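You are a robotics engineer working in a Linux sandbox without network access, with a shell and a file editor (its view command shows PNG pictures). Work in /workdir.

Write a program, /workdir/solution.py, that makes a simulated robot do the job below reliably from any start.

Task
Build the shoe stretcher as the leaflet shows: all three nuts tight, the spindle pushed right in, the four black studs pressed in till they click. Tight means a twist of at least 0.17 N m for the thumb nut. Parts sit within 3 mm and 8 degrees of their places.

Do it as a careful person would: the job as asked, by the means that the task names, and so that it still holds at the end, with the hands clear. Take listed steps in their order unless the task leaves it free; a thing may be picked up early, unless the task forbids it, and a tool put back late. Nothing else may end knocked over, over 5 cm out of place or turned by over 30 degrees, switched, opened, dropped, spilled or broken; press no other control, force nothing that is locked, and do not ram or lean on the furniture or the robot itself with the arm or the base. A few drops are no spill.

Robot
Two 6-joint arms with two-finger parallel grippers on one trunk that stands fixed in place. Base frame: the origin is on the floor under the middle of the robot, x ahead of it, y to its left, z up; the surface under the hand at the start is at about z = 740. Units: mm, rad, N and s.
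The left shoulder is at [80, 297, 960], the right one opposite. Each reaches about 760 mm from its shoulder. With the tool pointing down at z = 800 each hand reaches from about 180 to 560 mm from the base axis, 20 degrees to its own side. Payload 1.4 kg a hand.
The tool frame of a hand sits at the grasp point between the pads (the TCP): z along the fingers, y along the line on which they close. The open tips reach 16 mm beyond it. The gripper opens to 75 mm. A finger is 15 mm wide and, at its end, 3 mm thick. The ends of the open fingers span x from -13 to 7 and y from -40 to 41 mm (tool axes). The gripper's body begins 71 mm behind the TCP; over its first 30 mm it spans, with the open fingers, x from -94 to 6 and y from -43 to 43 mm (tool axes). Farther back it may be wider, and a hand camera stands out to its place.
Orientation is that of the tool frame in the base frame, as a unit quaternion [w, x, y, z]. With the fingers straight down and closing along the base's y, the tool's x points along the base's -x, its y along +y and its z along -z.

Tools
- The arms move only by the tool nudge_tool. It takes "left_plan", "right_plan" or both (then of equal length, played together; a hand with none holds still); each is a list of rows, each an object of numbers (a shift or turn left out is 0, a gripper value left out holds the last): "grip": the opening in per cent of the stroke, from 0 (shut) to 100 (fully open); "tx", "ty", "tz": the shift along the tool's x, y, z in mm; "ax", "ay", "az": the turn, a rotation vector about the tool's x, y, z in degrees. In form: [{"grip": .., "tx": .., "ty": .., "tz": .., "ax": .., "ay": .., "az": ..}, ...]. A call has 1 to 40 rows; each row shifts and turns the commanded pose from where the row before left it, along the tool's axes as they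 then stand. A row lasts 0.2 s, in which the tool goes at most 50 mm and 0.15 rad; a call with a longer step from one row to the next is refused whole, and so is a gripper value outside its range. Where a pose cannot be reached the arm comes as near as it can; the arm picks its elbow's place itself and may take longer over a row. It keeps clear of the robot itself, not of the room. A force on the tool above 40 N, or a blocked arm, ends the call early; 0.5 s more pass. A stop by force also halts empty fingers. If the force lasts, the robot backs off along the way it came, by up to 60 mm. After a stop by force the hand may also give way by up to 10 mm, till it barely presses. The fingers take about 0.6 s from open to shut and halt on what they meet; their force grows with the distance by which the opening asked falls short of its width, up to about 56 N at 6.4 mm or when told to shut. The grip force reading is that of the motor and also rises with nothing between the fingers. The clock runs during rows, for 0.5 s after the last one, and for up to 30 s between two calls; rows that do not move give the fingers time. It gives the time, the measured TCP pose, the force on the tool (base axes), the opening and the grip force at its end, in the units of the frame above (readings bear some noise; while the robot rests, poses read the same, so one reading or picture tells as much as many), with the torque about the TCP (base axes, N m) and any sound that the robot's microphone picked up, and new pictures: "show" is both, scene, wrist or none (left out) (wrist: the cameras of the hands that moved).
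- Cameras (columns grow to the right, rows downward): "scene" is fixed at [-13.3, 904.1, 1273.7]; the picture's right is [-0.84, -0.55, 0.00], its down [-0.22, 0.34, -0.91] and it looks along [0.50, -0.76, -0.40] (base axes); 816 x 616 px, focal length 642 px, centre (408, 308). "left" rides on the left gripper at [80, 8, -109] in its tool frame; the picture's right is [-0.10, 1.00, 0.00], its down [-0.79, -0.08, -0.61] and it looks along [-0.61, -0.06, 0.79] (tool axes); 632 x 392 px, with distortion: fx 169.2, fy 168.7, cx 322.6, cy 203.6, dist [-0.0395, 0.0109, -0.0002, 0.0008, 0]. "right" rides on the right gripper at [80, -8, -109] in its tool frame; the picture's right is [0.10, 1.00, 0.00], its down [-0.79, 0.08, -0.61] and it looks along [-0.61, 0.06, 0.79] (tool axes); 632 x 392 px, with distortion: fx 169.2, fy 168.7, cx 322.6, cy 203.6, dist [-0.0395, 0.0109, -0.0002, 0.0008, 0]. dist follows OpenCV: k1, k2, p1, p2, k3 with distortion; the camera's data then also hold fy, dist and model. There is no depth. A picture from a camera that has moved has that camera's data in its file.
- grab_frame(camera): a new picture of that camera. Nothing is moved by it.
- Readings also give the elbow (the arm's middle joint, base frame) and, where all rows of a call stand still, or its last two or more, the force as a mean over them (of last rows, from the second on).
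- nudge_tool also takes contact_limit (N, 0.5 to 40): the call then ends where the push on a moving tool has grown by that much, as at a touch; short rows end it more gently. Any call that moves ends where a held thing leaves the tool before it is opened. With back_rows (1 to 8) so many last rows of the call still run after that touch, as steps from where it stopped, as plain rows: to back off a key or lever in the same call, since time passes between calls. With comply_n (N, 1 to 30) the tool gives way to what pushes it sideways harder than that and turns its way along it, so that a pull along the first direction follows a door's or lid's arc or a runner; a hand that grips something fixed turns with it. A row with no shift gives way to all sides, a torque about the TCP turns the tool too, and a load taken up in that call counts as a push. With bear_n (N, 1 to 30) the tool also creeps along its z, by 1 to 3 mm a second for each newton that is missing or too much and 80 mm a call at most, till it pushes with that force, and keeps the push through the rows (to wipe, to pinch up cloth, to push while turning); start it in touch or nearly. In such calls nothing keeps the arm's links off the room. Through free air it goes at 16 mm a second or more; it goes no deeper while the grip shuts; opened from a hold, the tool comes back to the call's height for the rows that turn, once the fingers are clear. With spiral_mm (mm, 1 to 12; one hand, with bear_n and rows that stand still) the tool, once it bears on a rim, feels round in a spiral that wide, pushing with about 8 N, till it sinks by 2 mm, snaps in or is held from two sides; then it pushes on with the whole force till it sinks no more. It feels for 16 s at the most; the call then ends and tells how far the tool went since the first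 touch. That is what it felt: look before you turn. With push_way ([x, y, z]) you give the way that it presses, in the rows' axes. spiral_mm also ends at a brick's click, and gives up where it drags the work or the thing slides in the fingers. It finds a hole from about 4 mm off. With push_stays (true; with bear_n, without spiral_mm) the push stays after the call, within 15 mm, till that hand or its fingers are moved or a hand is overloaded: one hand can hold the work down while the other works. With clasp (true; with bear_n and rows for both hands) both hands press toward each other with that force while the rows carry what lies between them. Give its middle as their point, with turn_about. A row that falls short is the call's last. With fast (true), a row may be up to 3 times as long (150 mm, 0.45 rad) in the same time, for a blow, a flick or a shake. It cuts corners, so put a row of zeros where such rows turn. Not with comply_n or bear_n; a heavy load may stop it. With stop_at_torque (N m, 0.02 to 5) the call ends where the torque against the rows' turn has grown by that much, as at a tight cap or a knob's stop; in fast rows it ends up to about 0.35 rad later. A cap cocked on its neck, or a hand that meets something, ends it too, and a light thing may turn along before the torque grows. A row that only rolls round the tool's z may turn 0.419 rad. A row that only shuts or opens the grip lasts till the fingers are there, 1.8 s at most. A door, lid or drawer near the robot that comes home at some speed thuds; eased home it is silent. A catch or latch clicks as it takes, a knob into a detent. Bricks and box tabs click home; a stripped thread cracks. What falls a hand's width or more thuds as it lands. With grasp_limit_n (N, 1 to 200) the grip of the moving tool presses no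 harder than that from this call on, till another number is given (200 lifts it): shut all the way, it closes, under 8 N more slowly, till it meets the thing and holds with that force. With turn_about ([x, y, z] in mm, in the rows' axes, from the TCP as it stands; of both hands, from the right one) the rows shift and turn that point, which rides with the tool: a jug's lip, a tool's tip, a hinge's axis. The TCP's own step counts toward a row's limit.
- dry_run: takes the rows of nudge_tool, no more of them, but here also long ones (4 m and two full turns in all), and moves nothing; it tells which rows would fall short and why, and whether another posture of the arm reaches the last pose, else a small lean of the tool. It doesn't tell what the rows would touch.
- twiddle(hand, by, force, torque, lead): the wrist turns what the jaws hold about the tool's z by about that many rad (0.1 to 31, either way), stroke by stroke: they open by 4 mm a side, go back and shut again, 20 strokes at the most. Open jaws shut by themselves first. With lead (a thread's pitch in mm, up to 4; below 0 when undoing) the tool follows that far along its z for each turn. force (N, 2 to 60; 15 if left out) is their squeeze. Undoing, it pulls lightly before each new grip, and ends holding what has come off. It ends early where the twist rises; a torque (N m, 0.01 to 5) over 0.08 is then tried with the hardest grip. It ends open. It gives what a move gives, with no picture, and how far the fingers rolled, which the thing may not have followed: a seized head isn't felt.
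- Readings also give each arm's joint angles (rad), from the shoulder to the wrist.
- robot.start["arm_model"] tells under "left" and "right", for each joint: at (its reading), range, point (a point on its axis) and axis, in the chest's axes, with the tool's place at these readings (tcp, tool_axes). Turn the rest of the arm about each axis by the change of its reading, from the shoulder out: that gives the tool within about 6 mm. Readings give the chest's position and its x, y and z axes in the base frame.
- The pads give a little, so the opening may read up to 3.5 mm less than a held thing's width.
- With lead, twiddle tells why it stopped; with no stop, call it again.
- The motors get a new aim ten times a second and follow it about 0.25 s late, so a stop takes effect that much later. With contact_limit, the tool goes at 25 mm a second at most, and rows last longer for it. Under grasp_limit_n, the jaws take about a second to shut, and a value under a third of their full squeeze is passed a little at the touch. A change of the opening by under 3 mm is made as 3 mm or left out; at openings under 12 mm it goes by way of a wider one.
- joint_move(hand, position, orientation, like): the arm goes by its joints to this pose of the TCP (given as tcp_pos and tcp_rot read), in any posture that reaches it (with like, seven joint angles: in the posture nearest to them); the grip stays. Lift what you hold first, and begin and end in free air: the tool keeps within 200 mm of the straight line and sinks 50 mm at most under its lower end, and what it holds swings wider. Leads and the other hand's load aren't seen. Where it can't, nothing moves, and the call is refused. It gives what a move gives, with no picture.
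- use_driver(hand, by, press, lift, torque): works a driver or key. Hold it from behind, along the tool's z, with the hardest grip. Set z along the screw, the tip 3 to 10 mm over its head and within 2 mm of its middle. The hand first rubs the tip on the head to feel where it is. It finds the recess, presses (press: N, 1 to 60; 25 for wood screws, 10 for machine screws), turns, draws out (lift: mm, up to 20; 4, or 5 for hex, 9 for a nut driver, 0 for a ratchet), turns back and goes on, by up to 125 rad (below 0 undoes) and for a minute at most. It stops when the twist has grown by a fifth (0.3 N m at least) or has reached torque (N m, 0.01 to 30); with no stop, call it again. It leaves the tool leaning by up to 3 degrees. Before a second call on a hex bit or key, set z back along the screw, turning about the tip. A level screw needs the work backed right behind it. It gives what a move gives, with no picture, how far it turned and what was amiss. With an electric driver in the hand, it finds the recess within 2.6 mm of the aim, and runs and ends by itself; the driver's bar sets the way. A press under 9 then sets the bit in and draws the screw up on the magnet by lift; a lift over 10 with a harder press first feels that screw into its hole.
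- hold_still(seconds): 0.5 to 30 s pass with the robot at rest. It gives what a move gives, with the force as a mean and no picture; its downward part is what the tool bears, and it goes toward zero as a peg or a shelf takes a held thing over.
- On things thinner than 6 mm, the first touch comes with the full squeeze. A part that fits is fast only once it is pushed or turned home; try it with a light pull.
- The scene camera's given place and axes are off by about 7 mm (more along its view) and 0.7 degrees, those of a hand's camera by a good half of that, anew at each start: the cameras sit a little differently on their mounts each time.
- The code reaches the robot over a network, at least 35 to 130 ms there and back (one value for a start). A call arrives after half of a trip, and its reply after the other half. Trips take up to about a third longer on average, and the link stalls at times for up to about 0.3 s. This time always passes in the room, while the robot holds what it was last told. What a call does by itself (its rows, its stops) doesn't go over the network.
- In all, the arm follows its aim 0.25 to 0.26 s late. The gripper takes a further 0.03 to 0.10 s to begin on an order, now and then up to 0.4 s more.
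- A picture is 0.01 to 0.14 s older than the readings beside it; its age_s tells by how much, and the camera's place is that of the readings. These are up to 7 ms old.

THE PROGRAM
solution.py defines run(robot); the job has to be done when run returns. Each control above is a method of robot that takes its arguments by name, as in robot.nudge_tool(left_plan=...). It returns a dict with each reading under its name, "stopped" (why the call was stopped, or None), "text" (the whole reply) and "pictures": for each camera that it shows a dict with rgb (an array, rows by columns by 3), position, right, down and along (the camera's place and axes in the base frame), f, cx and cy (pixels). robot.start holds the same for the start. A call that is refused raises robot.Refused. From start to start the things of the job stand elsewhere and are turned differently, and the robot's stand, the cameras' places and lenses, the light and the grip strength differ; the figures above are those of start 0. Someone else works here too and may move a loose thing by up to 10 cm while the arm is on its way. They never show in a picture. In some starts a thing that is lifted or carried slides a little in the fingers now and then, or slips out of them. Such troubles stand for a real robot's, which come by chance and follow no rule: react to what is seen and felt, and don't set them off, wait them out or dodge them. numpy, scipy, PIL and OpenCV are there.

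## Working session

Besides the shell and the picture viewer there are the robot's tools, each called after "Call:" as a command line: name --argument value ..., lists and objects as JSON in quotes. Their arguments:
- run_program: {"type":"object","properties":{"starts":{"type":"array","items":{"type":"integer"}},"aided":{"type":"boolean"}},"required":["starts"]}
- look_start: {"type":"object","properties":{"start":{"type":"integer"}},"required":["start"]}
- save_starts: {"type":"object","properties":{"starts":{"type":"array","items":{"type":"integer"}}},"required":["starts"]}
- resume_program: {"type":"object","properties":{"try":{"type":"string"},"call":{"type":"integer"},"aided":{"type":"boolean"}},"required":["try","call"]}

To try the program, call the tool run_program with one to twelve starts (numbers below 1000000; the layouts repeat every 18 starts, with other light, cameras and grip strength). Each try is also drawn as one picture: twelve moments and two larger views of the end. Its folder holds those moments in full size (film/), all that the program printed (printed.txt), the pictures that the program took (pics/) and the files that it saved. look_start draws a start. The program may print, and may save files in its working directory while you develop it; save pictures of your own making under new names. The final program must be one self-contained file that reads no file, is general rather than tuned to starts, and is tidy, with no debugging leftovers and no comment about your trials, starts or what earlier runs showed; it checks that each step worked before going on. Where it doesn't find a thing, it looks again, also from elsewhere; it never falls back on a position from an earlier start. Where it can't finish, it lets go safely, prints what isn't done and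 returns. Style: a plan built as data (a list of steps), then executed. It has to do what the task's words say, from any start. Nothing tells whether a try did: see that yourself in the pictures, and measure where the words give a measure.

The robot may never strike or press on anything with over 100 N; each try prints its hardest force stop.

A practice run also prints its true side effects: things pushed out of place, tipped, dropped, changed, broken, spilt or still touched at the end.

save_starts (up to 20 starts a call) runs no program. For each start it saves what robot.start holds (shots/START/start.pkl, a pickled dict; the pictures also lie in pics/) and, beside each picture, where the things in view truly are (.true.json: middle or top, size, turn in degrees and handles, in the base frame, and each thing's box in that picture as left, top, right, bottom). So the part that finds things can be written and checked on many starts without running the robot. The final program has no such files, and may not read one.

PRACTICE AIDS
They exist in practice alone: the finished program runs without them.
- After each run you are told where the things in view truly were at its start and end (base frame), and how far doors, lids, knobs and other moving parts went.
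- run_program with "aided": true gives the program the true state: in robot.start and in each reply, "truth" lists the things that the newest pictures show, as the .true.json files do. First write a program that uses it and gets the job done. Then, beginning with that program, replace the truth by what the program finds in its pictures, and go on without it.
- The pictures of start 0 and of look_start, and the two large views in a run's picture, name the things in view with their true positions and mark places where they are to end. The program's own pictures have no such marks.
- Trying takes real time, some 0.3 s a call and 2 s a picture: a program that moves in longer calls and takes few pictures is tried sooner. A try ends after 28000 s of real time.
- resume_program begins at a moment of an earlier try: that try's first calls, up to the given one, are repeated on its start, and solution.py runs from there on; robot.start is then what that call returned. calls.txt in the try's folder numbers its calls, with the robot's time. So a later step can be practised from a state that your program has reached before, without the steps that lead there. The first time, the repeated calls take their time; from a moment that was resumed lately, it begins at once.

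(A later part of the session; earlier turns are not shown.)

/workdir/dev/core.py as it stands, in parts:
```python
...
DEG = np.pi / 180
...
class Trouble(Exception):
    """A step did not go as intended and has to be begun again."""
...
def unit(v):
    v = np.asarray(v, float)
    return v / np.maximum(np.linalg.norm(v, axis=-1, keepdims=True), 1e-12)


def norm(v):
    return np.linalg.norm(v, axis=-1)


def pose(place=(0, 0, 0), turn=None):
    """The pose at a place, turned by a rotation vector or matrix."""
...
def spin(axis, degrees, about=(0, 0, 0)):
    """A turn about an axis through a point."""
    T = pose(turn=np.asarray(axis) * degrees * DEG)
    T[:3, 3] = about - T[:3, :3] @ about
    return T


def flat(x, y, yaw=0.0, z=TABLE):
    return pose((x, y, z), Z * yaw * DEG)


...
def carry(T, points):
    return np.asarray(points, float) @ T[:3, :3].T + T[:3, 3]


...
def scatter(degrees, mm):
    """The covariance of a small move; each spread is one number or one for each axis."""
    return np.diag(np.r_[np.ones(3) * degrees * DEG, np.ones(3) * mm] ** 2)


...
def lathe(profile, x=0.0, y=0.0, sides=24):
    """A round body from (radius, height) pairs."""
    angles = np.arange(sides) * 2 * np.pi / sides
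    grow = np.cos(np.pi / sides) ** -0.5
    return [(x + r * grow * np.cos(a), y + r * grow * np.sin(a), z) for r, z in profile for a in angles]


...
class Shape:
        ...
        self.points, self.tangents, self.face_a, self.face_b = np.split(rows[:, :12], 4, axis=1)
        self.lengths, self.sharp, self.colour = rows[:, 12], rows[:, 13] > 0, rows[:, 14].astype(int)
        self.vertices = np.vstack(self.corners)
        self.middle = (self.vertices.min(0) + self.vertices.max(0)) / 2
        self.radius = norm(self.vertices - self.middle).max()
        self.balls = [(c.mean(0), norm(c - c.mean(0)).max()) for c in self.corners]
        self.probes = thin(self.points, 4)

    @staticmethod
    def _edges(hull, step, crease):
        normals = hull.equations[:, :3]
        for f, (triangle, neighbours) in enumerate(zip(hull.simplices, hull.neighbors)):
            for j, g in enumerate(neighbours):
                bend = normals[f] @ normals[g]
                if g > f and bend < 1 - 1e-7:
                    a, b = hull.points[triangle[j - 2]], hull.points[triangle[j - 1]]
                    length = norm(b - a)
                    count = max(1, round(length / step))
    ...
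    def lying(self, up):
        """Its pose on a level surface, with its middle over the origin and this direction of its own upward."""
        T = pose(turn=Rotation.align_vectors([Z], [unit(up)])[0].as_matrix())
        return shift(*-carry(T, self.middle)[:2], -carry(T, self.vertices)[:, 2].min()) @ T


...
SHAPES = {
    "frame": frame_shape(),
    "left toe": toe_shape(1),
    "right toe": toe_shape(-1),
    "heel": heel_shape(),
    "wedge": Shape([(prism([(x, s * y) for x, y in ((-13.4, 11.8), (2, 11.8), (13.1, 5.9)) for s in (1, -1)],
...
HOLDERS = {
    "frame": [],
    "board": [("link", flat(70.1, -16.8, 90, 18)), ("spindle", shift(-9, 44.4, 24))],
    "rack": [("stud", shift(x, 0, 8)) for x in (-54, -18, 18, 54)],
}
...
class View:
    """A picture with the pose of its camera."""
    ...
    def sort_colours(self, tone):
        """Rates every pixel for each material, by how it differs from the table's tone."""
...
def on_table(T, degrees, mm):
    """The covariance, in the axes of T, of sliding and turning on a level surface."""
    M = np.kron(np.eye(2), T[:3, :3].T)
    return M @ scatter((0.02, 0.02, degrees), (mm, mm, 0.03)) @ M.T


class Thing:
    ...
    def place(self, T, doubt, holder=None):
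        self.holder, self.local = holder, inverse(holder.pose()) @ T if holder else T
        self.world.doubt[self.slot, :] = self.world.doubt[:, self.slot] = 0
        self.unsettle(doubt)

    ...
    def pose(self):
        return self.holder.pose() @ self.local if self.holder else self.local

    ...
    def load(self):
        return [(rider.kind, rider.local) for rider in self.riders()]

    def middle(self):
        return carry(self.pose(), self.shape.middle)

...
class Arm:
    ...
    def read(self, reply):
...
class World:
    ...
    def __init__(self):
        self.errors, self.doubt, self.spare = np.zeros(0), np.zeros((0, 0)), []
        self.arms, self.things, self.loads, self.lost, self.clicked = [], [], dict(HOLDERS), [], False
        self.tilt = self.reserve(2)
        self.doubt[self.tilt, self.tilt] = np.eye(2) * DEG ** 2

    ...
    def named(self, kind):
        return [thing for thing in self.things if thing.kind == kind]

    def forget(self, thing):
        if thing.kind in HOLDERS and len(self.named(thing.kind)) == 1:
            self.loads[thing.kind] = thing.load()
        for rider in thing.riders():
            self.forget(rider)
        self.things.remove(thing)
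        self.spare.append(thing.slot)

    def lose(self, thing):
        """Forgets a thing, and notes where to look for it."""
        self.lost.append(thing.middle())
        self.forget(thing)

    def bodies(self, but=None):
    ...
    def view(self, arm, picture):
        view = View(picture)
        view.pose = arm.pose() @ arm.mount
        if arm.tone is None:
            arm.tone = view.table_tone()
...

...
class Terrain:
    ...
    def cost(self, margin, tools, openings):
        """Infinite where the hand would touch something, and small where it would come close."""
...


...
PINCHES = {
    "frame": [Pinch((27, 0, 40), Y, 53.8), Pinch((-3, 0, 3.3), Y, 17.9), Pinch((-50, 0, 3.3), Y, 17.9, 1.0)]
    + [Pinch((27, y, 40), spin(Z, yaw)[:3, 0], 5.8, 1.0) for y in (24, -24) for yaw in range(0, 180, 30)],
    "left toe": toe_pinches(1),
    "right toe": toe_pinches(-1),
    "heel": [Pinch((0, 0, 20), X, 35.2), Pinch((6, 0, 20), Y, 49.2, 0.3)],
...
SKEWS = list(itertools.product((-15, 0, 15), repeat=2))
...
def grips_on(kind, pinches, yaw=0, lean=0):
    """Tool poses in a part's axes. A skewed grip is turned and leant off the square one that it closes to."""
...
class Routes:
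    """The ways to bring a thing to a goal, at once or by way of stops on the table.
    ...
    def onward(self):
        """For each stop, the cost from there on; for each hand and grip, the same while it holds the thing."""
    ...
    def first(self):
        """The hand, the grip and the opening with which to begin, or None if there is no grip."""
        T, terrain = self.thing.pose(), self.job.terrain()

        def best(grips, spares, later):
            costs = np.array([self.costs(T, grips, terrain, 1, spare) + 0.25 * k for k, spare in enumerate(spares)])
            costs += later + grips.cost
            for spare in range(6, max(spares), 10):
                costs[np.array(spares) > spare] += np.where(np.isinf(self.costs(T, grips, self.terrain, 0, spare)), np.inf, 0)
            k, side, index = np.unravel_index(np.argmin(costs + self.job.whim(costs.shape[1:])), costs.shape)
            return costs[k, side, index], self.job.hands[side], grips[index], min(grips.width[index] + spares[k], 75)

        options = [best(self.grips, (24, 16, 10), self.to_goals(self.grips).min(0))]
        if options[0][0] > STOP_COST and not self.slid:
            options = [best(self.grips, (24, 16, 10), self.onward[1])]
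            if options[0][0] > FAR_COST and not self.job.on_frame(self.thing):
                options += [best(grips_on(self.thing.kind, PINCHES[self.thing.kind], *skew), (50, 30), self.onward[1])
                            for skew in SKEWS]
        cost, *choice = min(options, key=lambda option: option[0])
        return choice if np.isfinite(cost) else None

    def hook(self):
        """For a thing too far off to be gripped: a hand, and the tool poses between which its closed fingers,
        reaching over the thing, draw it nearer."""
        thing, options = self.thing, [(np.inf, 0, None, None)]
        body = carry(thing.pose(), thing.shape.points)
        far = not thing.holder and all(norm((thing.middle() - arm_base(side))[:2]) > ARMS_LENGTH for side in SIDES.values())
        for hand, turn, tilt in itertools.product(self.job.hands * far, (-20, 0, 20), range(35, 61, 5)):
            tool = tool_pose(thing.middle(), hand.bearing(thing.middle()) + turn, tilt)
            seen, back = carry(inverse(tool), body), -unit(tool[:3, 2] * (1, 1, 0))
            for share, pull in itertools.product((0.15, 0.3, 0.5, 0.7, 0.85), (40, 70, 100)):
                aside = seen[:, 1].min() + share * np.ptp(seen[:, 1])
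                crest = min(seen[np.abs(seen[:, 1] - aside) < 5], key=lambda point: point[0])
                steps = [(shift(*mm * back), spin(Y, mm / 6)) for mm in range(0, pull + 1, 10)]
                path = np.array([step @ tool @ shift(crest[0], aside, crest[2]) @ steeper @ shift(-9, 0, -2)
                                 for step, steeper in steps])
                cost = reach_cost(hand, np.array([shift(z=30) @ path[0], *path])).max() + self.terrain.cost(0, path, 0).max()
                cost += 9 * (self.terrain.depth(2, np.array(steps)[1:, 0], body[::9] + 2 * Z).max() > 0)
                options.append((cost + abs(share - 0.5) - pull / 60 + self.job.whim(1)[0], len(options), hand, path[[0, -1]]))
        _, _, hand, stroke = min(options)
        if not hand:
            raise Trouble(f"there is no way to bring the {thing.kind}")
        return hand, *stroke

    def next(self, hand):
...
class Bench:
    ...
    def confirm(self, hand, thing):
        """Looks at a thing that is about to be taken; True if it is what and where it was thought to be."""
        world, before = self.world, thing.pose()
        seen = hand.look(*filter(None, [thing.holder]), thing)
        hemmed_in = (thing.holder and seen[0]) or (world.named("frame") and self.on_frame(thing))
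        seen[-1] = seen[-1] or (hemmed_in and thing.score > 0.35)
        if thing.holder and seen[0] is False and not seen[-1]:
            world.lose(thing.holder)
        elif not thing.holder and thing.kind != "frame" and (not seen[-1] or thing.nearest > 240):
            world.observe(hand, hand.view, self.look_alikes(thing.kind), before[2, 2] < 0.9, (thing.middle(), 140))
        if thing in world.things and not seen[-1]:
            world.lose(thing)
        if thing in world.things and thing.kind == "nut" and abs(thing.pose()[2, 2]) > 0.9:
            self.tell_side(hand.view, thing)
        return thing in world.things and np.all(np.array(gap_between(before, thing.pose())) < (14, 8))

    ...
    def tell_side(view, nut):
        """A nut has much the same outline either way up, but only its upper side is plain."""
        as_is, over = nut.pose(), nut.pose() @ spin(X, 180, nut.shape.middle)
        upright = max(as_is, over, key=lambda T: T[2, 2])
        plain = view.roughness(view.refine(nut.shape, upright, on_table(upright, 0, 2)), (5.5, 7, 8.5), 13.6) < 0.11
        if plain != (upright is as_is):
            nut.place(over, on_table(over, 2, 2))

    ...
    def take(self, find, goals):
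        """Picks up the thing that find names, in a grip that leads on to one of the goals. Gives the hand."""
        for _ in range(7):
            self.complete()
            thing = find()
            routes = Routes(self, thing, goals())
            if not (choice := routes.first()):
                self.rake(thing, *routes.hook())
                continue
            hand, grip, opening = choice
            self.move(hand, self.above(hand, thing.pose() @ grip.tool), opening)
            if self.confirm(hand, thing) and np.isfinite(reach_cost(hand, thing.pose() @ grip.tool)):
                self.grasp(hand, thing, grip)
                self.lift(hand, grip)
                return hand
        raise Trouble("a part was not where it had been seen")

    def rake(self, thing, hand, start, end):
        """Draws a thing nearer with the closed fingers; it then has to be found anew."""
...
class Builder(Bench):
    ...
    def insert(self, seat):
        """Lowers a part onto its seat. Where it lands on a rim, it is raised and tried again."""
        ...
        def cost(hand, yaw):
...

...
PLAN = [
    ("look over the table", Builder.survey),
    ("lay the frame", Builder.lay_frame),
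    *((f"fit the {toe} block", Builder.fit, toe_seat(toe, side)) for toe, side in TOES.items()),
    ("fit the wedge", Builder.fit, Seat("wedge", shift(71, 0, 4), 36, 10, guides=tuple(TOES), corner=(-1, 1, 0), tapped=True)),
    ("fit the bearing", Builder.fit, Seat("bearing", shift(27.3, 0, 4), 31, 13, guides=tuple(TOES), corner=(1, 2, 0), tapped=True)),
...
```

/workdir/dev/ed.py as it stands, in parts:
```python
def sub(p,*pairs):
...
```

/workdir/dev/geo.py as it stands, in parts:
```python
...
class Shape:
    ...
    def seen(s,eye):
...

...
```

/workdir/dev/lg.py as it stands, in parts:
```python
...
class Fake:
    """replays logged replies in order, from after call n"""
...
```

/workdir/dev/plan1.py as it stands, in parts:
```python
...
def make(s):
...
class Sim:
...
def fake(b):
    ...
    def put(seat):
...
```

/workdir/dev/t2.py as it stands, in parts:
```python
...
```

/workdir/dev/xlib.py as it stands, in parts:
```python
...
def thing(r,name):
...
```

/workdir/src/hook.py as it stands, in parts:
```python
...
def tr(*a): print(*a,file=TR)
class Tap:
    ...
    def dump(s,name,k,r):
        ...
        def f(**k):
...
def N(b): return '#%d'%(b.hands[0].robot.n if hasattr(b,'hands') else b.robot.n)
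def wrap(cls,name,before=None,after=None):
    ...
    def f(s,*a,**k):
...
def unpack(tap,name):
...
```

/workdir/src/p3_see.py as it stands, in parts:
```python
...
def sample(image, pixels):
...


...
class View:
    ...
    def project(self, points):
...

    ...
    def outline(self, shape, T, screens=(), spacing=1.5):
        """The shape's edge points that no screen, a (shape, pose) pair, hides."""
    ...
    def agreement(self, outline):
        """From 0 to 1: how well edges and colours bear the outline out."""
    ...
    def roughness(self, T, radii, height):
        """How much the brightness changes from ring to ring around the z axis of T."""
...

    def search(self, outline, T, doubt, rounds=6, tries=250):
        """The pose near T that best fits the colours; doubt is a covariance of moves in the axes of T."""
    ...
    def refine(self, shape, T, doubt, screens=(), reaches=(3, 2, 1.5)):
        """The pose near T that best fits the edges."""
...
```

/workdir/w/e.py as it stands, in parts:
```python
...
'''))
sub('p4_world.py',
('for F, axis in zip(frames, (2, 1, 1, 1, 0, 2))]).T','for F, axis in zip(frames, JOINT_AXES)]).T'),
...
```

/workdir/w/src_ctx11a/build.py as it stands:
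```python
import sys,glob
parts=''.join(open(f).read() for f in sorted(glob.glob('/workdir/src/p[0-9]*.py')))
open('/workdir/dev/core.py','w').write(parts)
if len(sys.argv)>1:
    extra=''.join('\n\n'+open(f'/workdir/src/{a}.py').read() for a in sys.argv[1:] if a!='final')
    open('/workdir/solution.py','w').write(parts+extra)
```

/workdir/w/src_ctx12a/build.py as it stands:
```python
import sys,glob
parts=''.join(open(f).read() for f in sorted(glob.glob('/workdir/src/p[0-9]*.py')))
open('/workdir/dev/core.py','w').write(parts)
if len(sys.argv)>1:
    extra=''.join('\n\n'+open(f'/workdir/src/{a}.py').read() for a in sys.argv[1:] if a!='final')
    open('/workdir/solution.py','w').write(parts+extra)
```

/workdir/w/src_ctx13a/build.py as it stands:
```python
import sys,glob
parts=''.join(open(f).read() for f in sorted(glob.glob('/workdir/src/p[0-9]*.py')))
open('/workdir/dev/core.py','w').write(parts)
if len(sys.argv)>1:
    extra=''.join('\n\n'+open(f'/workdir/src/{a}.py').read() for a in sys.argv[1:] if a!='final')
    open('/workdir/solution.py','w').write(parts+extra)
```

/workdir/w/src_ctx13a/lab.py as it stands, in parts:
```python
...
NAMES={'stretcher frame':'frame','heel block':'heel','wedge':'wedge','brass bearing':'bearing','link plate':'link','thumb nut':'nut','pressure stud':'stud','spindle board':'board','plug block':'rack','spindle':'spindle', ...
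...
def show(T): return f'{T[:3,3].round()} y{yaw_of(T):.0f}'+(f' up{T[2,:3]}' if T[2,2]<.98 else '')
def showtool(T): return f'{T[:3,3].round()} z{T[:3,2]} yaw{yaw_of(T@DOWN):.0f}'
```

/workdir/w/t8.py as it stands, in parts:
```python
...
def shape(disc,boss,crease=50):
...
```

View /workdir/w/a.jpg

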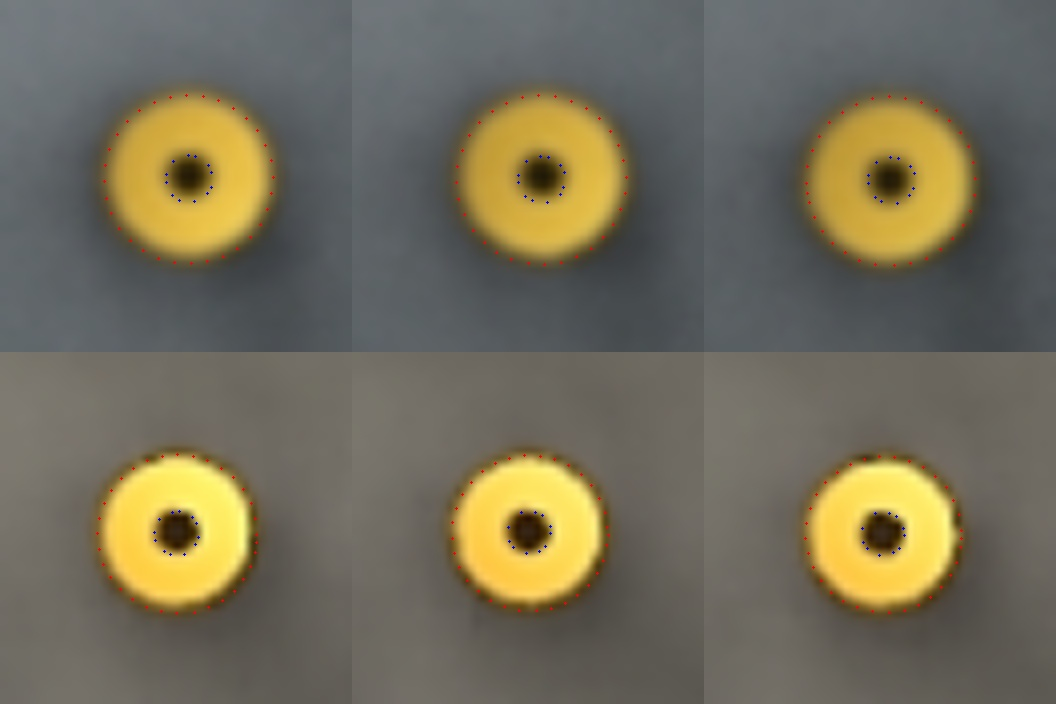

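```bash
cd /workdir; ls -t w | head -30; grep -l "nut%\|nut{\|/w/nut" w/*.py; cat w/t2.py; cat w/s2.py; ls runs | tail -30
```

```text
mem.txt
a.jpg
t9.py
t8.py
nut3003.pk
nut3002.pk
nut3001.pk
nut3000.pk
s8.py
t7.py
ck
rp
s3.py
e1.py
s7.py
s6.py
s5.py
t6.py
s4.py
src_ctx13a
t5.py
spin.pk
t4.py
t3.py
t2.py
src_ctx12a
s1.py
s2.py
rpb18
rpb24
w/s8.py
w/t8.py
import sys,os; sys.path.insert(0,'/workdir/dev'); import lg
os.makedirs('/workdir/w/rp',exist_ok=True); os.chdir('/workdir/w/rp')
exec(open('/workdir/solution.py').read())
def state(run,ck):
    LOG=lg.load(run); tap=Tap(lg.Fake(LOG,ck)); return unpack(tap,f'/workdir/runs/{run}/ck/{ck:04d}.pkl')[2]
exec(open('/workdir/'+sys.argv[1]).read())
GAMMA=float(os.environ.get('G',2.0)); END=int(os.environ.get('END',9999))
class Tol:
    class Refused(Exception): pass
    def __init__(s,log,n):
        s.log=[e for e in log if e[0]>n and 'refused' not in e[3]]; s.replay=True; s.start=s.last=[e for e in log if e[0]<=n and 'left_tcp_pos' in e[3]][-1][3]; s.at=n
    def __getattr__(s,name):
        def f(**k):
            if not s.log or s.at>END: raise SystemExit('log ended')
            if name!='grab_frame' and s.log[0][1]=='grab_frame': return s.last
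            e=s.log.pop(0); s.at=e[0]
            if name!='grab_frame': s.last=e[3]
            elif k['camera'] not in e[3]['pictures']: raise SystemExit(f'other camera at {e[0]}')
            return e[3]
        return f
fake=Tol(LOG,ck)
_snap=Hand.snapshot
def snap(h):
    h.steady=True
    while fake.log and fake.log[0][1]!='grab_frame': h.call('hold_still',h.aim)
    h.steady=True; h.robot.n=fake.at
    return _snap(h)
Hand.snapshot=snap
027_start27
027_start32
027_start43
027_start44
027_start48
027_start49
028_start38
028_start40
028_start41
028_start46
028_start47
028_start50
028_start51
028_start52
028_start53
028_start61
028_start62
028_start67
029_start2042
029_start2052
029_start2059
029_start2060
029_start2064
029_start2078
029_start2082
029_start2100
029_start3000
029_start3001
029_start3002
029_start3003
```

```bash
cd /workdir; cat w/s8.py; cat dev/rp.py | head -40; ls runs/028_start38/ck | head -50 | tr '\n' ' '; cat w/mem.txt | tail -3; df -h /workdir | tail -1
```

```text
START=int(RUN[-4:]); os.environ['NOV']='1'; DUMP=[]
import atexit; atexit.register(lambda:pickle.dump(DUMP,open(f'/workdir/w/nut{START}.pk','wb')))
def _fl(h,r,*wanted):
    w=h.world; v=h.view; n=h.robot.n; e=[e for e in LOG if e[0]==n][0]
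    for t in wanted:
        if t.kind=='nut':
            u=min(truth_at(n,'nut'),key=lambda u:norm(t.middle()-u['centre']))
            DUMP.append((RUN,n,e[3]['pictures'][h.name],v.pose,h.tone,t.pose(),[('f1' if s is FINGERS[1] else 'f-1' if s is FINGERS[-1] else 'palm',S) for s,S in h.bodies()],u['tilt'],t is h.load))
wrap(Hand,'look',after=_fl)
# offline replay of a run from a checkpoint with the current dev build: rp.py run ck [python snippet file]
import sys,os; sys.path.insert(0,'/workdir/dev'); import lg
RUN,ck=sys.argv[1],int(sys.argv[2]); os.makedirs('/workdir/w/rp'+os.environ.get('D',''),exist_ok=True); os.chdir('/workdir/w/rp'+os.environ.get('D',''))
if os.path.exists('trace.txt'): os.remove('trace.txt')
exec(open('/workdir/solution.py').read())
LOG=lg.load(RUN,True); fake=lg.Fake(LOG,ck)
def truth_at(n,kind): return [t for e in LOG if e[0]==n for t in e[3].get('truth',[]) if NAMES.get(t['name'])==kind]
if len(sys.argv)>3: exec(open(os.path.join('/workdir',sys.argv[3])).read())
try: run(fake,f'/workdir/runs/{RUN}/ck/{ck:04d}.pkl' if ck else None)
except SystemExit as e: print(e)
0000.pkl 0014.pkl 0045.pkl 0069.pkl 0090.pkl 0125.pkl 0157.pkl 0178.pkl 0206.pkl 0341.pkl 0418.pkl 0498.pkl 0579.pkl 0706.pkl 0831.pkl 0983.pkl 1115.pkl 1214.pkl 1369.pkl 07:58:10 3943 0.63
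07:58:30 353 0.52
07:58:50 344 0.37
/dev/vda        252G   11G   71G  14% /
```

```bash
cd /workdir; export OMP_NUM_THREADS=1 OPENBLAS_NUM_THREADS=1; cat > w/t9.py <<'E'
import sys; sys.path.insert(0,'/workdir/w')
from t8 import *
R=[];ims=[]
for v,T,s,tilt,held,ang,run,n in V:
    if abs(T[2,2])>.9 and not held:
        U=T if T[2,2]>0 else T@spin(X,180,Z*6.8); U=v.refine(SHAPES['nut'],U,on_table(U,0,2))
        row=[tilt>90,min(ang,180-ang)]
        for radii in ((5.5,7,8.5),(5,6,7,8,9),(5.5,8.5)):
            rings = carry(U, lathe([(r, 13.6) for r in radii])).reshape(len(radii), -1, 3)
            L=np.log(sample(v.image, v.project(rings))).mean(-1); D=np.abs(np.diff(L,axis=0))
            row+=[D.mean(),np.percentile(np.ptp(L,axis=0),80),L.std()]
        R.append(row)
        if tilt>90 or len(R)%12==0:
            c=v.project(carry(U,Z*7)[None])[0].astype(int); S=5; r=18
            im=cv2.resize(np.clip(v.image-20,0,255).astype(np.uint8)[c[1]-r:c[1]+r,c[0]-r:c[0]+r],None,fx=S,fy=S,interpolation=cv2.INTER_CUBIC)
            cv2.putText(im,f'{"D" if tilt>90 else "U"} {row[2]:.2f}',(3,14),0,.5,(255,255,255),1); ims.append(im)
R=np.array(R); up=R[R[:,0]==0]; dn=R[R[:,0]==1]
print(len(up),len(dn)); print('up max',up[:,2:].max(0)); print('up 90',np.percentile(up[:,2:],90,axis=0)); print('dn min',dn[:,2:].min(0)); print('ratio',dn[:,2:].min(0)/up[:,2:].max(0))
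ims=ims[:24]+[ims[0]*0]*(24-len(ims[:24]))
cv2.imwrite('/workdir/w/a.jpg',np.vstack([np.hstack(ims[k:k+6]) for k in range(0,24,6)])[...,::-1])
E
python w/t9.py
```

```text
88 18
up max [0.04 0.14 0.17 0.04 0.19 0.17 0.08 0.14 0.17]
up 90 [0.03 0.08 0.08 0.03 0.13 0.08 0.05 0.08 0.08]
dn min [0.06 0.15 0.11 0.05 0.23 0.12 0.08 0.11 0.1 ]
ratio [1.48 1.08 0.64 1.32 1.19 0.69 0.98 0.79 0.59]
```

View /workdir/w/a.jpg

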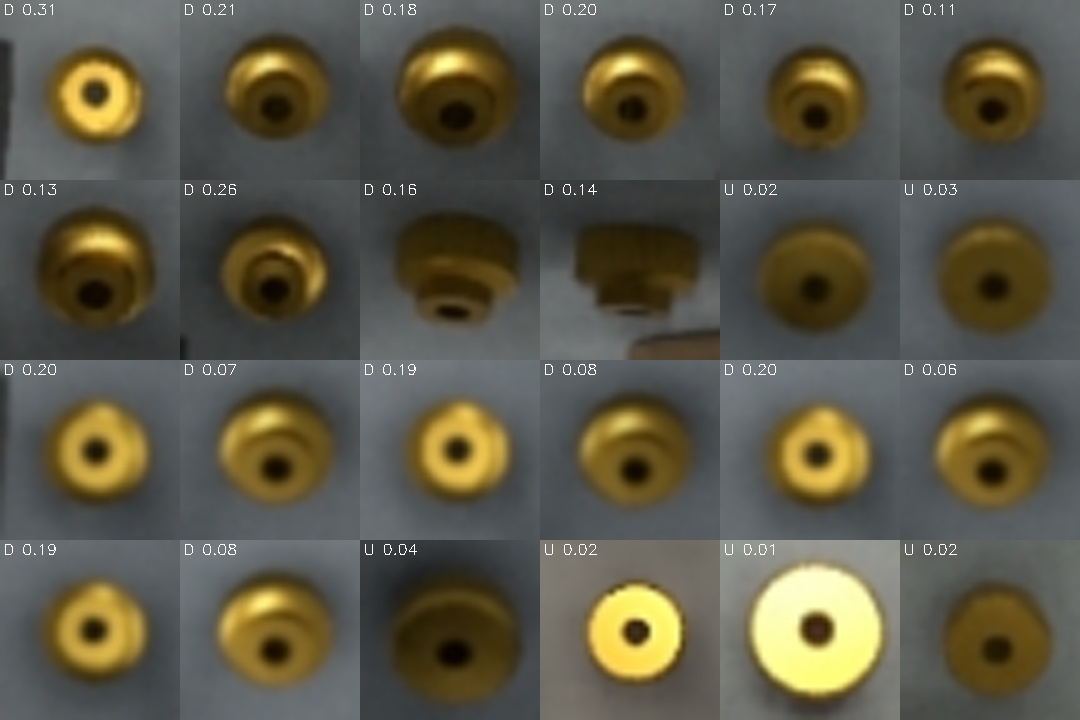

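```bash
cd /workdir; export OMP_NUM_THREADS=1 OPENBLAS_NUM_THREADS=1; cat > w/s3.py <<'E'
import glob,pickle
OUT=[]
for d in sorted(glob.glob('/workdir/runs/02[5-8]_start*')):
    run=os.path.basename(d)
    try: LOG=lg.load(run,True)
    except Exception as e: print(run,e); continue
    cks=sorted(int(f[-8:-4]) for f in glob.glob(d+'/ck/*.pkl'))
    if len(cks)<11: continue
    try: tap=Tap(lg.Fake(LOG,cks[8])); B=unpack(tap,f'{d}/ck/{cks[8]:04d}.pkl')[2]
    except Exception as e: print(run,'unpack',e); continue
    last=None;k=0
    for e in LOG:
        if 'left_tcp_pos' in e[3]: last=e[3]
        if e[1]=='grab_frame' and cks[8]<e[0]<cks[min(11,len(cks)-1)]:
            cam=e[2]['camera']; h=[h for h in B.hands if h.name==cam][0]; h.read(last); h.known=None
            if h.opening<30: continue
            for t in last.get('truth',[])+e[3].get('truth',[]):
                if NAMES.get(t['name'])=='nut' and t['centre'][2]<752 and t.get('tilt',0)<3 and norm(h.pose()[:2,3]-t['centre'][:2])<25 and h.pose()[2,3]>785:
                    OUT.append((run,e[0],e[3]['pictures'][cam],h.pose()@h.mount,h.tone,flat(*t['centre'][:2]),[],0,False)); k+=1; break
    print(run,k,end='; ',flush=True); del LOG
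pickle.dump(OUT,open('/workdir/w/nut3up.pk','wb'))
E
timeout 560 python w/t2.py w/s3.py
```

```text
025_start25 [Errno 2] No such file or directory: '/workdir/runs/025_start25/log.pk'
027_start18 5; 027_start19 2; 027_start20 1; 027_start21 3; 027_start23 1; 027_start24 4; 027_start27 3; 027_start32 0; 027_start43 2; 027_start44 0; 027_start48 3; 027_start49 0; 028_start38 3; 028_start40 3; 028_start41 3; 028_start46 5; 028_start47 3; 028_start50 3; 028_start51 3; 028_start52 3; 028_start53 3; 028_start61 3; 028_start62 0; 028_start67 2; 
```

```bash
cd /workdir; export OMP_NUM_THREADS=1 OPENBLAS_NUM_THREADS=1; cat > w/t9.py <<'E'
import sys; sys.path.insert(0,'/workdir/w')
from t8 import *
R=[];ims=[]
for v,T,s,tilt,held,ang,run,n in V:
    if abs(T[2,2])>.9 and not held:
        U=T if T[2,2]>0 else T@spin(X,180,Z*6.8)
        if not s:
            d=scatter(.3,4); U=v.refine(SHAPES['nut'],v.search(v.outline(SHAPES['nut'],U),U,d),d)
            if v.agreement(v.outline(SHAPES['nut'],U))<.5: continue
        U=v.refine(SHAPES['nut'],U,on_table(U,0,2))
        row=[tilt>90,min(ang,180-ang),v.roughness(U,(5.5,7,8.5),13.6)]
        for radii in ((5.5,7,8.5),(5.5,6.5,7.5,8.5),(6,7,8),(6,7,8,9),(6,7.5,9)):
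            P=np.array(lathe([(r, 13.6) for r in radii])); L=np.log(sample(v.image, v.project(carry(U,P))[None])[0]).mean(-1)
            for A in (np.c_[P[:,:2],np.ones(len(P))],np.c_[P[:,:2],np.ones(len(P)),P[:,0]*P[:,1],P[:,0]**2-P[:,1]**2]):
                row+=[(L-A@np.linalg.lstsq(A,L,rcond=None)[0]).std()]
        R.append(row)
R=np.array(R); up=R[R[:,0]==0]; dn=R[R[:,0]==1]; np.set_printoptions(precision=3)
print(len(up),len(dn)); print('up max',up[:,2:].max(0)); print('up 90',np.percentile(up[:,2:],90,axis=0)); print('dn min',dn[:,2:].min(0)); print('ratio',dn[:,2:].min(0)/up[:,2:].max(0))
E
python w/t9.py
```

```text
Shell command timed out.
Tool interaction exceeded 880.0 seconds.
```

```bash

```

```text
(no output)
```

```bash
cd /workdir; free -m; ps aux --sort=-rss | head -5; ls -la w/nut3*; tail -5 w/mem.txt
```

```text
               total        used        free      shared  buff/cache   available
Mem:            3984         229        3845          13          67        3755
Swap:              0           0           0
USER       PID %CPU %MEM    VSZ   RSS TTY      STAT START   TIME COMMAND
root         1  0.5  0.3  67900 13120 ?        S<Ll Dec25   3:43 /process_api --firecracker-init --addr 0.0.0.0:2024 --max-ws-buffer-size 32768 --block-local-connections --log-vsock-port 5002 --control-vsock-port 5001 --listen-vsock-port 2024 --tcp-readiness-only --auth-required
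agent    20484  0.0  0.1   5392  4316 ?        Ss   08:15   0:00 bash /dev/fd/3
agent    20498  0.0  0.1   7112  4248 ?        R    08:15   0:00 ps aux --sort=-rss
-rw-r--r-- 1 agent agent 26805032 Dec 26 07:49 w/nut3000.pk
-rw-r--r-- 1 agent agent 40207436 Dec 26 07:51 w/nut3001.pk
-rw-r--r-- 1 agent agent 17125576 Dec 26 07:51 w/nut3002.pk
-rw-r--r-- 1 agent agent 44674944 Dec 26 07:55 w/nut3003.pk
-rw-r--r-- 1 agent agent 43159192 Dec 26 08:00 w/nut3up.pk
07:59:50 950 0.55
08:00:10 1018 0.68
08:00:30 1371 0.56
08:00:50 3898 0.91
08:04:58 3898 4.99
```

```bash
cd /workdir; export OMP_NUM_THREADS=1 OPENBLAS_NUM_THREADS=1; cat > w/t9.py <<'E'
import sys,pickle,glob; sys.path.insert(0,'/workdir/dev')
from core import *
R=[]
for f in sorted(glob.glob('/workdir/w/nut3*.pk')):
  for run,n,p,P,tone,T,s,tilt,held in pickle.load(open(f,'rb')):
    mt=np.arccos(T[2,2].clip(-1,1))/DEG
    if abs(T[2,2])>.9 and not held and abs(tilt-90)>70:
        v=View(p); v.pose=P; v.sort_colours(tone)
        U=T if T[2,2]>0 else T@spin(X,180,Z*6.8)
        if not s:
            d=scatter(.3,4); U=v.refine(SHAPES['nut'],v.search(v.outline(SHAPES['nut'],U),U,d),d)
            if v.agreement(v.outline(SHAPES['nut'],U))<.5: continue
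        U=v.refine(SHAPES['nut'],U,on_table(U,0,2))
        row=[tilt>90,0,v.roughness(U,(5.5,7,8.5),13.6)]
        for radii in ((5.5,7,8.5),(5.5,6.5,7.5,8.5),(6,7,8),(6,7,8,9),(6,7.5,9)):
            P=np.array(lathe([(r, 13.6) for r in radii])); L=np.log(sample(v.image, v.project(carry(U,P))[None])[0]).mean(-1)
            for A in (np.c_[P[:,:2],np.ones(len(P))],np.c_[P[:,:2],np.ones(len(P)),P[:,0]*P[:,1],P[:,0]**2-P[:,1]**2]):
                row+=[(L-A@np.linalg.lstsq(A,L,rcond=None)[0]).std()]
        R.append(row)
R=np.array(R); up=R[R[:,0]==0]; dn=R[R[:,0]==1]; np.set_printoptions(precision=3,suppress=True,linewidth=200)
print(len(up),len(dn)); print('up max',up[:,2:].max(0)); print('up 90',np.percentile(up[:,2:],90,axis=0)); print('dn min',dn[:,2:].min(0)); print('ratio',dn[:,2:].min(0)/up[:,2:].max(0))
E
(ulimit -v 3000000; timeout 200 python w/t9.py)
```

```text
146 18
up max [0.046 0.101 0.072 0.101 0.07  0.099 0.067 0.109 0.073 0.109 0.074]
up 90 [0.03  0.043 0.036 0.041 0.035 0.036 0.029 0.05  0.042 0.052 0.046]
dn min [0.063 0.067 0.052 0.067 0.054 0.054 0.039 0.093 0.076 0.102 0.085]
ratio [1.367 0.667 0.733 0.666 0.764 0.541 0.58  0.851 1.037 0.937 1.148]
```

```bash
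cd /workdir; cp -r src w/src_ctx14a; cat > w/e1.py <<'E'
from ed import sub
sub('p4_world',
 ('''        self.arms, self.things, self.loads, self.lost, self.clicked = [], [], dict(HOLDERS), [], False
''','''        self.arms, self.things, self.loads, self.clicked = [], [], dict(HOLDERS), False
        self.lost, self.strays = [], set()
'''),
 ('''        self.lost.append(thing.middle())
''','''        self.lost.append(thing.middle())
        self.strays.add(thing.kind)
'''))
sub('p8_job',
 ('''        seen[-1] = seen[-1] or (hemmed_in and thing.score > 0.35)
''','''        endwise = thing.kind == "nut" and abs(unit(hand.view.pose[:3, 3] - thing.middle()) @ before[:3, 2]) > 0.95
        seen[-1] = seen[-1] or ((hemmed_in or endwise) and thing.score > 0.33)
'''),
 (('''    @staticmethod
    def tell_side''','''        if plain != '''),'''    def tell_side(self, view, nut):
        """A nut has much the same outline either way up, but only its upper side is plain.
        Once a nut has gone astray, less is enough to take it for turned over."""
        as_is, over = nut.pose(), nut.pose() @ spin(X, 180, nut.shape.middle)
        upright = max(as_is, over, key=lambda T: T[2, 2])
        roughness = view.roughness(view.refine(nut.shape, upright, on_table(upright, 0, 2)), (5.5, 7, 8.5), 13.6)
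        plain = roughness < (0.055 if "nut" in self.world.strays else 0.11)
'''),
 ('''                self.rake(thing, *routes.hook())
''','''                if not routes.hook:
                    raise Trouble(f"there is no way to bring the {thing.kind}")
                self.rake(thing, *routes.hook)
'''))
sub('p6_plan',
 ('''                options += [best(grips_on(self.thing.kind, PINCHES[self.thing.kind], *skew), (50, 30), self.onward[1])
                            for skew in SKEWS]
''','''                options += [best(self.skewed_grips(*skew), (50, 30), self.onward[1]) for skew in SKEWS]
'''),
 ('''    def hook(self):
        """For a thing too far off to be gripped: a hand, and the tool poses between which its closed fingers,
        reaching over the thing, draw it nearer."""
''','''    def skewed_grips(self, yaw, lean):
        """A long part slips out of a grip that is both skewed and slanting; it is better drawn nearer first."""
        grips = grips_on(self.thing.kind, PINCHES[self.thing.kind], yaw, lean)
        if self.thing.shape.radius > 50 and self.hook:
            grips.cost[(self.thing.pose() @ grips.tool)[:, 2, 2] > -np.cos(35 * DEG)] = np.inf
        return grips

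    @cached_property
    def hook(self):
        """For a thing that is far off: a hand, and the tool poses between which its closed fingers, reaching over
        the thing, draw it nearer. None if that cannot be done."""
'''),
 ('''        if not hand:
            raise Trouble(f"there is no way to bring the {thing.kind}")
        return hand, *stroke
''','''        return hand and (hand, *stroke)
'''))
E
cd dev; PYTHONPATH=. python ../w/e1.py; cd ../src; python build.py lab hook; grep -n "hook\|tell_side" hook.py lab.py; cat hook.py | sed -n 95,178p; cat ../dev/plan1.py
```

```text
hook.py:59:wrap(Routes,'hook',after=lambda s,r:tr(N(r[0]),'hook',s.thing.kind,show(s.thing.pose()),r[0].name,showtool(r[1]),r[2][:3,3]))
        if not tap.replay:
            os.makedirs('ck',exist_ok=True)
            for fn in (_key(tap.last),'ck/%04d.pkl'%tap.n):
                with open(fn,'wb') as f: _P(f).dump((tap.n,number,builder.setbacks,builder))
        try:
            if builder.setbacks: builder.recover()
            operation(builder,*details); return True
        except (Trouble, ArithmeticError, LookupError, ValueError) as trouble:
            if not isinstance(trouble,Trouble):
                import traceback; tr('CRASH',traceback.format_exc()); print('CRASH')
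            tr(N(builder),'SETBACK',trouble); print(N(builder),name,':',trouble)
    return False
def run(robot,ck=None):
    try: run_(robot,ck)
    except Stop: pass
    import resource; print('rss',resource.getrusage(resource.RUSAGE_SELF).ru_maxrss//1024,'wall',round(time.time()-T0))
def run_(robot,ck=None):
    tap=Tap(robot); number=attempt=0
    if not ck and tap.start['t']:
        num=lambda n:np.array(os.path.basename(n)[:-4].split('_'),float)
        ck='/workdir/w/ck/'+min(os.listdir('/workdir/w/ck'),key=lambda n:np.abs(num(n)-num(_key(tap.start))).sum()); print('restored',ck[14:],_key(tap.start)[14:])
    if ck: number,attempt,builder=unpack(tap,ck)
    else: builder=Builder(tap)
    if START>=1000 and START<2000 and not ck: return drop_test(builder,tap)
    if START>=2000 and START<3000 and not ck: return far_test(builder,tap)
    if START>=3000 and START<4000 and not ck: return flip_test(builder,tap)
    for step in PLAN[number:STOP_AT]:
        if not carry_out(builder,*step,first=attempt): print('NOT DONE from',step[0]); break
        attempt=0
    else: print('ALL DONE')
    builder.withdraw(); print('t',tap.last['t'],'calls',tap.n,'cpu',round(time.process_time()))
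STOP_AT=None; T0=time.time(); WALL=4500
class Stop(BaseException): pass
try: START=int(os.getcwd().split('_start')[-1])
except ValueError: START=-1
def far_test(b,tap):
    PLAN.append(('far',None)); carry_out(b,*PLAN[0])
    far=lambda:[t for t in b.world.things if t.kind in PARTS[1:] and not t.holder and min(norm((t.middle()-arm_base(s))[:2]) for s in (1,-1))>590]
    def fetch(b):
        b.put_away(); b.complete()
        while far():
            t=far()[0]; b.bring(lambda:b.nearest(t.kind,t.middle()),list); print('fetched',t.kind,tap.n); b.complete()
    print('ok' if carry_out(b,'far',fetch) else 'FAILED'); b.withdraw()
def flip_test(b,tap):
    PLAN.append(('flip',None)); carry_out(b,*PLAN[0]); PINCHES['nut'][1].fits=True
    def flip(b):
        b.put_away(); b.complete(); t=b.nearest('nut',np.array([380,0,740]))
        if t.pose()[2,2]>-.9 and not CUR.get('flipped'):
            stops=Routes(b,t,[]).stops[:3]; goals=lambda:[[S@spin(Z,a)@spin(X,180,t.shape.middle)] for S in stops for a in range(0,360,30)]
            LOOKS['nut'].rests=(-Z,Z,X)
            h,g=b.bring(lambda:b.nearest('nut',t.middle()),goals); LOOKS['nut'].rests=(Z,-Z,X); t=h.load; b.set_down(h,g[0]); print('flipped',tap.n)
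            if t in b.world.things: b.world.lose(t)
            CUR['flipped']=t.middle()
        up=lambda:[[flat(x,y,yaw,TABLE+40)] for x,y in((380,150),(380,-150)) for yaw in range(0,360,60)]
        PINCHES['nut'][1].fits=False
        h,g=b.bring(lambda:b.nearest('nut',CUR['flipped']),up); h.look(h.load); b.put_away(); print('upright',tap.n)
    print('ok' if carry_out(b,'flip',flip) else 'FAILED'); b.withdraw()
DROPS=[['link','stud','left toe','nut','wedge'],['spindle','nut','right toe','stud','link'],['heel','stud','bearing','link','left toe','nut']]
def drop_test(b,tap):
    b.survey(); CUR.update(b=b,seat=None); rng=np.random.default_rng(START)
    for kind in DROPS[START%3]:
        tr(f'=== #{tap.n} t{tap.last["t"]:.0f} drop',kind); b.setbacks=0
        try:
            goal=lambda:[[flat(x,y,yaw,TABLE+40)] for x,y in((380,150),(380,-150)) for yaw in range(0,360,60)]
            h,g=b.bring(lambda:b.nearest(kind,np.array([350,0,740])),goal)
            stops=Routes(b,h.load,[]).stops; spot=stops[0][:3,3]; T=h.pose(); T[:3,3]=(*spot[:2],TABLE+65)
            T=T@spin(Y,rng.uniform(-25,25))@spin(X,rng.uniform(-15,15))
            b.move(h,T); h.drive([shift(*rng.normal(size=2)*12)@h.aim],40,h.opening+20)
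            if h.load: h.drop()
        except Trouble as e: tr(N(b),'SETBACK',e)
        for b.setbacks in (1,2):
            with open('ck/%04d.pkl'%tap.n,'wb') as f: _P(f).dump((tap.n,0,0,b))
            try:
                b.recover(); lost=list(b.world.lost)
                b.complete(); t=b.nearest(kind,lost[0] if lost else np.array([350,0,740])); tr(N(b),'FOUND',kind,show(t.pose()),[(u['centre'],u['tilt']) for u in tap.truth if NAMES.get(u['name'])==kind])
                h,g=b.bring(lambda:b.nearest(kind,t.middle()),goal); tr(N(b),'RECOVERED',kind); print('recovered',kind)
                if kind=='stud': b.move(h,flat(300,-420*h.side*-1,0,TABLE+5)@inverse(h.load.local)); t=h.load; b.let_go(h,10); b.world.forget(t); COUNTS[kind]-=1
                else: b.put_away()
                break
            except Trouble as e:
                tr(N(b),'SETBACK',e); print(kind,e)
                if 'not found' in str(e): COUNTS[kind]-=1; b.world.lost.clear(); break
    b.withdraw()
os.makedirs('ck',exist_ok=True)
from cstat import *
import glob,json,sys
def layout(s):
    out=[]
    fs=glob.glob(f'/workdir/shots/{s}/pics/*.true.json')
    ds=[json.load(open(f)) for f in fs]; ds=[d if isinstance(d,list) else d['things'] for d in ds]
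    if s<12: ds.append(alltruth(load(f'018_start{s}')))
    for d in ds:
        for t in d:
            if not any(u['name']==t['name'] and np.linalg.norm(np.subtract(u['centre'],t['centre']))<5 for u in out): out.append(t)
    return out
log=load('018_start0'); st=log[0][2]; del log
def make(s):
    b=Builder(type('R',(),{'start':st})); w=b.world; L=layout(s)
    seed(w,[t for t in L if t['name'] not in('pressure stud','link plate','spindle')])
    for h in ('board','rack'):
        H=w.named(h)[0]
        for k,T in HOLDERS[h]: Thing(w,k,H.pose()@T,scatter(.1,.1),H)
    lf=[flat(*t['centre'][:2],t['yaw'])@shift(y=-96) for t in L if t['name']=='leaflet']+([pickle.load(open(f'../w/site{s}.pkl','rb'))[1]] if s<12 else [])
    if lf: Thing(w,'leaflet',lf[0]@shift(y=-8),scatter(0,0))
    else: print('noleaf',s)
    b.table=pickle.load(open(f'../w/site{s}.pkl','rb'))[0] if s<12 else room_in((MAP_POINTS[...,0]>170)&(np.abs(MAP_POINTS[...,1]+50)<480))
    return b
class Sim:
    pass
def fake(b):
    out=[]
    def move(hand,goal,opening=None):
        if not hasattr(hand,'at'): hand.at=tool_pose((330,300*hand.side,900))
        hand.pose=lambda:hand.at
        p=hand.path_to(goal,b.terrain(hand.load),opening or hand.opening,False); q=arm_joints(hand.side,np.array(p))
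        bad=np.maximum(JOINT_LOW-q,q-JOINT_HIGH).max()
        if bad>0: out.append(f'!path{bad:.2f}')
        hand.at=goal
        if opening: hand.opening=opening
    def take(find,goals):
        t=find(); r=Routes(b,t,goals()); h,g,o=r.first(); T=t.pose()@g.tool
        move(h,b.above(h,T),o); h.at=shift(z=22)@T; t.place(h.at@inverse(g.square),scatter(1,1),h); h.load=t; h.fits=g.fits; h.opening=g.width-1
        sk=gap_between(g.tool,g.square)[1]
        out.append(f'{t.kind[:5]}:{h.name[0]}{np.degrees(np.arccos(-T[2,2]+1e-12*T[2,2])):.0f}'+(f'~{sk:.0f}' if sk>1 else '')+(f'o{o-g.width:.0f}' if o-g.width<15 else ''))
        return h
    def set_down(h,T):
        t=h.load; move(h,shift(z=15)@T@inverse(t.local)); h.load=None; t.place(T,scatter(1,1)); h.at=shift(z=35)@h.at; out.append(f'>({T[0,3]:.0f},{T[1,3]:.0f},{yaw_of(T):.0f})')
    b.take,b.set_down,b.complete=take,set_down,lambda:None
    def put(seat):
        h,twin=b.bring_to(seat,[shift(-195),shift(-88)] if seat.kind=='spindle' else [shift(z=seat.release)]); t=h.load
        T=b.spot(seat)@(shift(-195,0,20) if seat.kind=='spindle' else shift(z=seat.entry+15))@twin@inverse(t.local); move(h,T)
        h.load=None; t.place(b.spot(seat)@twin,scatter(1,1),b.frame())
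        if seat.kind=='nut': out.append('s%.0f'%np.ptp(b.stroke_for(seat)[1]))
    return out,put
if __name__=='__main__':
  for s in map(int,sys.argv[1:]):
    t0=time.time(); b=make(s); out,put=fake(b)
    for name,op,*a in PLAN[1:]:
        try:
            put(*a) if a else op(b)
        except Trouble as e:
            out.append(f'!!{e}')
            for h in b.hands: h.load=None
    print(s,f'{time.time()-t0:.0f}s',' '.join(out),flush=True)
```

```bash
cd /workdir; export OMP_NUM_THREADS=1 OPENBLAS_NUM_THREADS=1; python - <<'E'
s=open('src/hook.py').read()
old="wrap(Routes,'hook',after=lambda s,r:tr(N(r[0]),'hook',s.thing.kind,show(s.thing.pose()),r[0].name,showtool(r[1]),r[2][:3,3]))"
assert old in s
s=s.replace(old,"wrap(Bench,'rake',before=lambda s,t,h,a,b:tr(N(h),'hook',t.kind,show(t.pose()),h.name,showtool(a),b[:3,3]))")
open('src/hook.py','w').write(s)
E
grep -n "def wrap" -A10 src/hook.py; cd src; python build.py lab hook; cd ../dev; cat > plan2.py <<'E'
from plan1 import *
for s in map(int,sys.argv[2:]):
  for how in sys.argv[1].split(','):
    t0=time.time(); b=make(s); out,put=fake(b); rng=np.random.default_rng(s)
    for name,op,*a in PLAN[1:8]: put(*a) if a else op(b)
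    out.clear(); ns=b.world.named('nut'); n=ns[0]
    for m in ns[1:]: b.world.forget(m)
    up={'flip':-Z,'side':X,'slant':np.array((0.79,0,0.61))}[how]
    spot=Routes(b,n,[]).stops[s%3][:2,3]+rng.normal(size=2)*8
    n.place(flat(*spot,rng.uniform(0,360))@n.shape.lying(up)@spin(Z,rng.uniform(0,360)),scatter(1,1))
    sd=b.set_down; b.set_down=lambda h,T:(sd(h,T),out.append(f'z{T[2,2]:.1f}'))
    try: put(PLAN[8][2])
    except Trouble as e: out.append(f'!!{e}')
    print(s,how,f'{time.time()-t0:.0f}s',' '.join(out),flush=True)
E
(ulimit -v 3000000; timeout 400 python plan2.py flip,side 0 1 3 4)
```

```text
25:def wrap(cls,name,before=None,after=None):
26-    old=getattr(cls,name)
27-    def f(s,*a,**k):
28-        if before: before(s,*a,**k)
29-        r=old(s,*a,**k)
30-        if after: after(s,r,*a,**k)
31-        return r
32-    setattr(cls,name,f)
33-def overlay(h,view):
34-    w=h.world
35-    if os.environ.get('NOV'): return
0 flip 32s nut:r50~15 >(420,-227,-90) z0.0 nut:l50 s200
0 side 20s nut:l51 >(490,220,120) z1.0 nut:l0 s200
1 flip 31s nut:r40 >(420,213,-90) z0.0 nut:l40 >(410,220,90) z1.0 nut:l0 s200
1 side 21s nut:r50 >(420,-220,-120) z1.0 nut:r0 s200
3 flip 32s nut:r50 >(443,-6,-60) z0.0 nut:l50 >(410,210,-120) z1.0 nut:l0 s160
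3 side 29s nut:l50 >(410,210,90) z1.0 nut:l0 s160
4 flip 59s nut:r0 >(420,-220,-90) z-1.0 nut:r50 >(420,-227,-90) z0.0 nut:l50 >(430,0,60) z1.0 nut:l0 s120
4 side 19s nut:r50 >(420,-220,-60) z1.0 nut:r0 s120
```

```bash
cd /workdir; python -c "
import ast;ast.parse(open('solution.py').read())"; df -h /workdir | tail -1
```

```text
/dev/vda        252G   11G   71G  14% /
```

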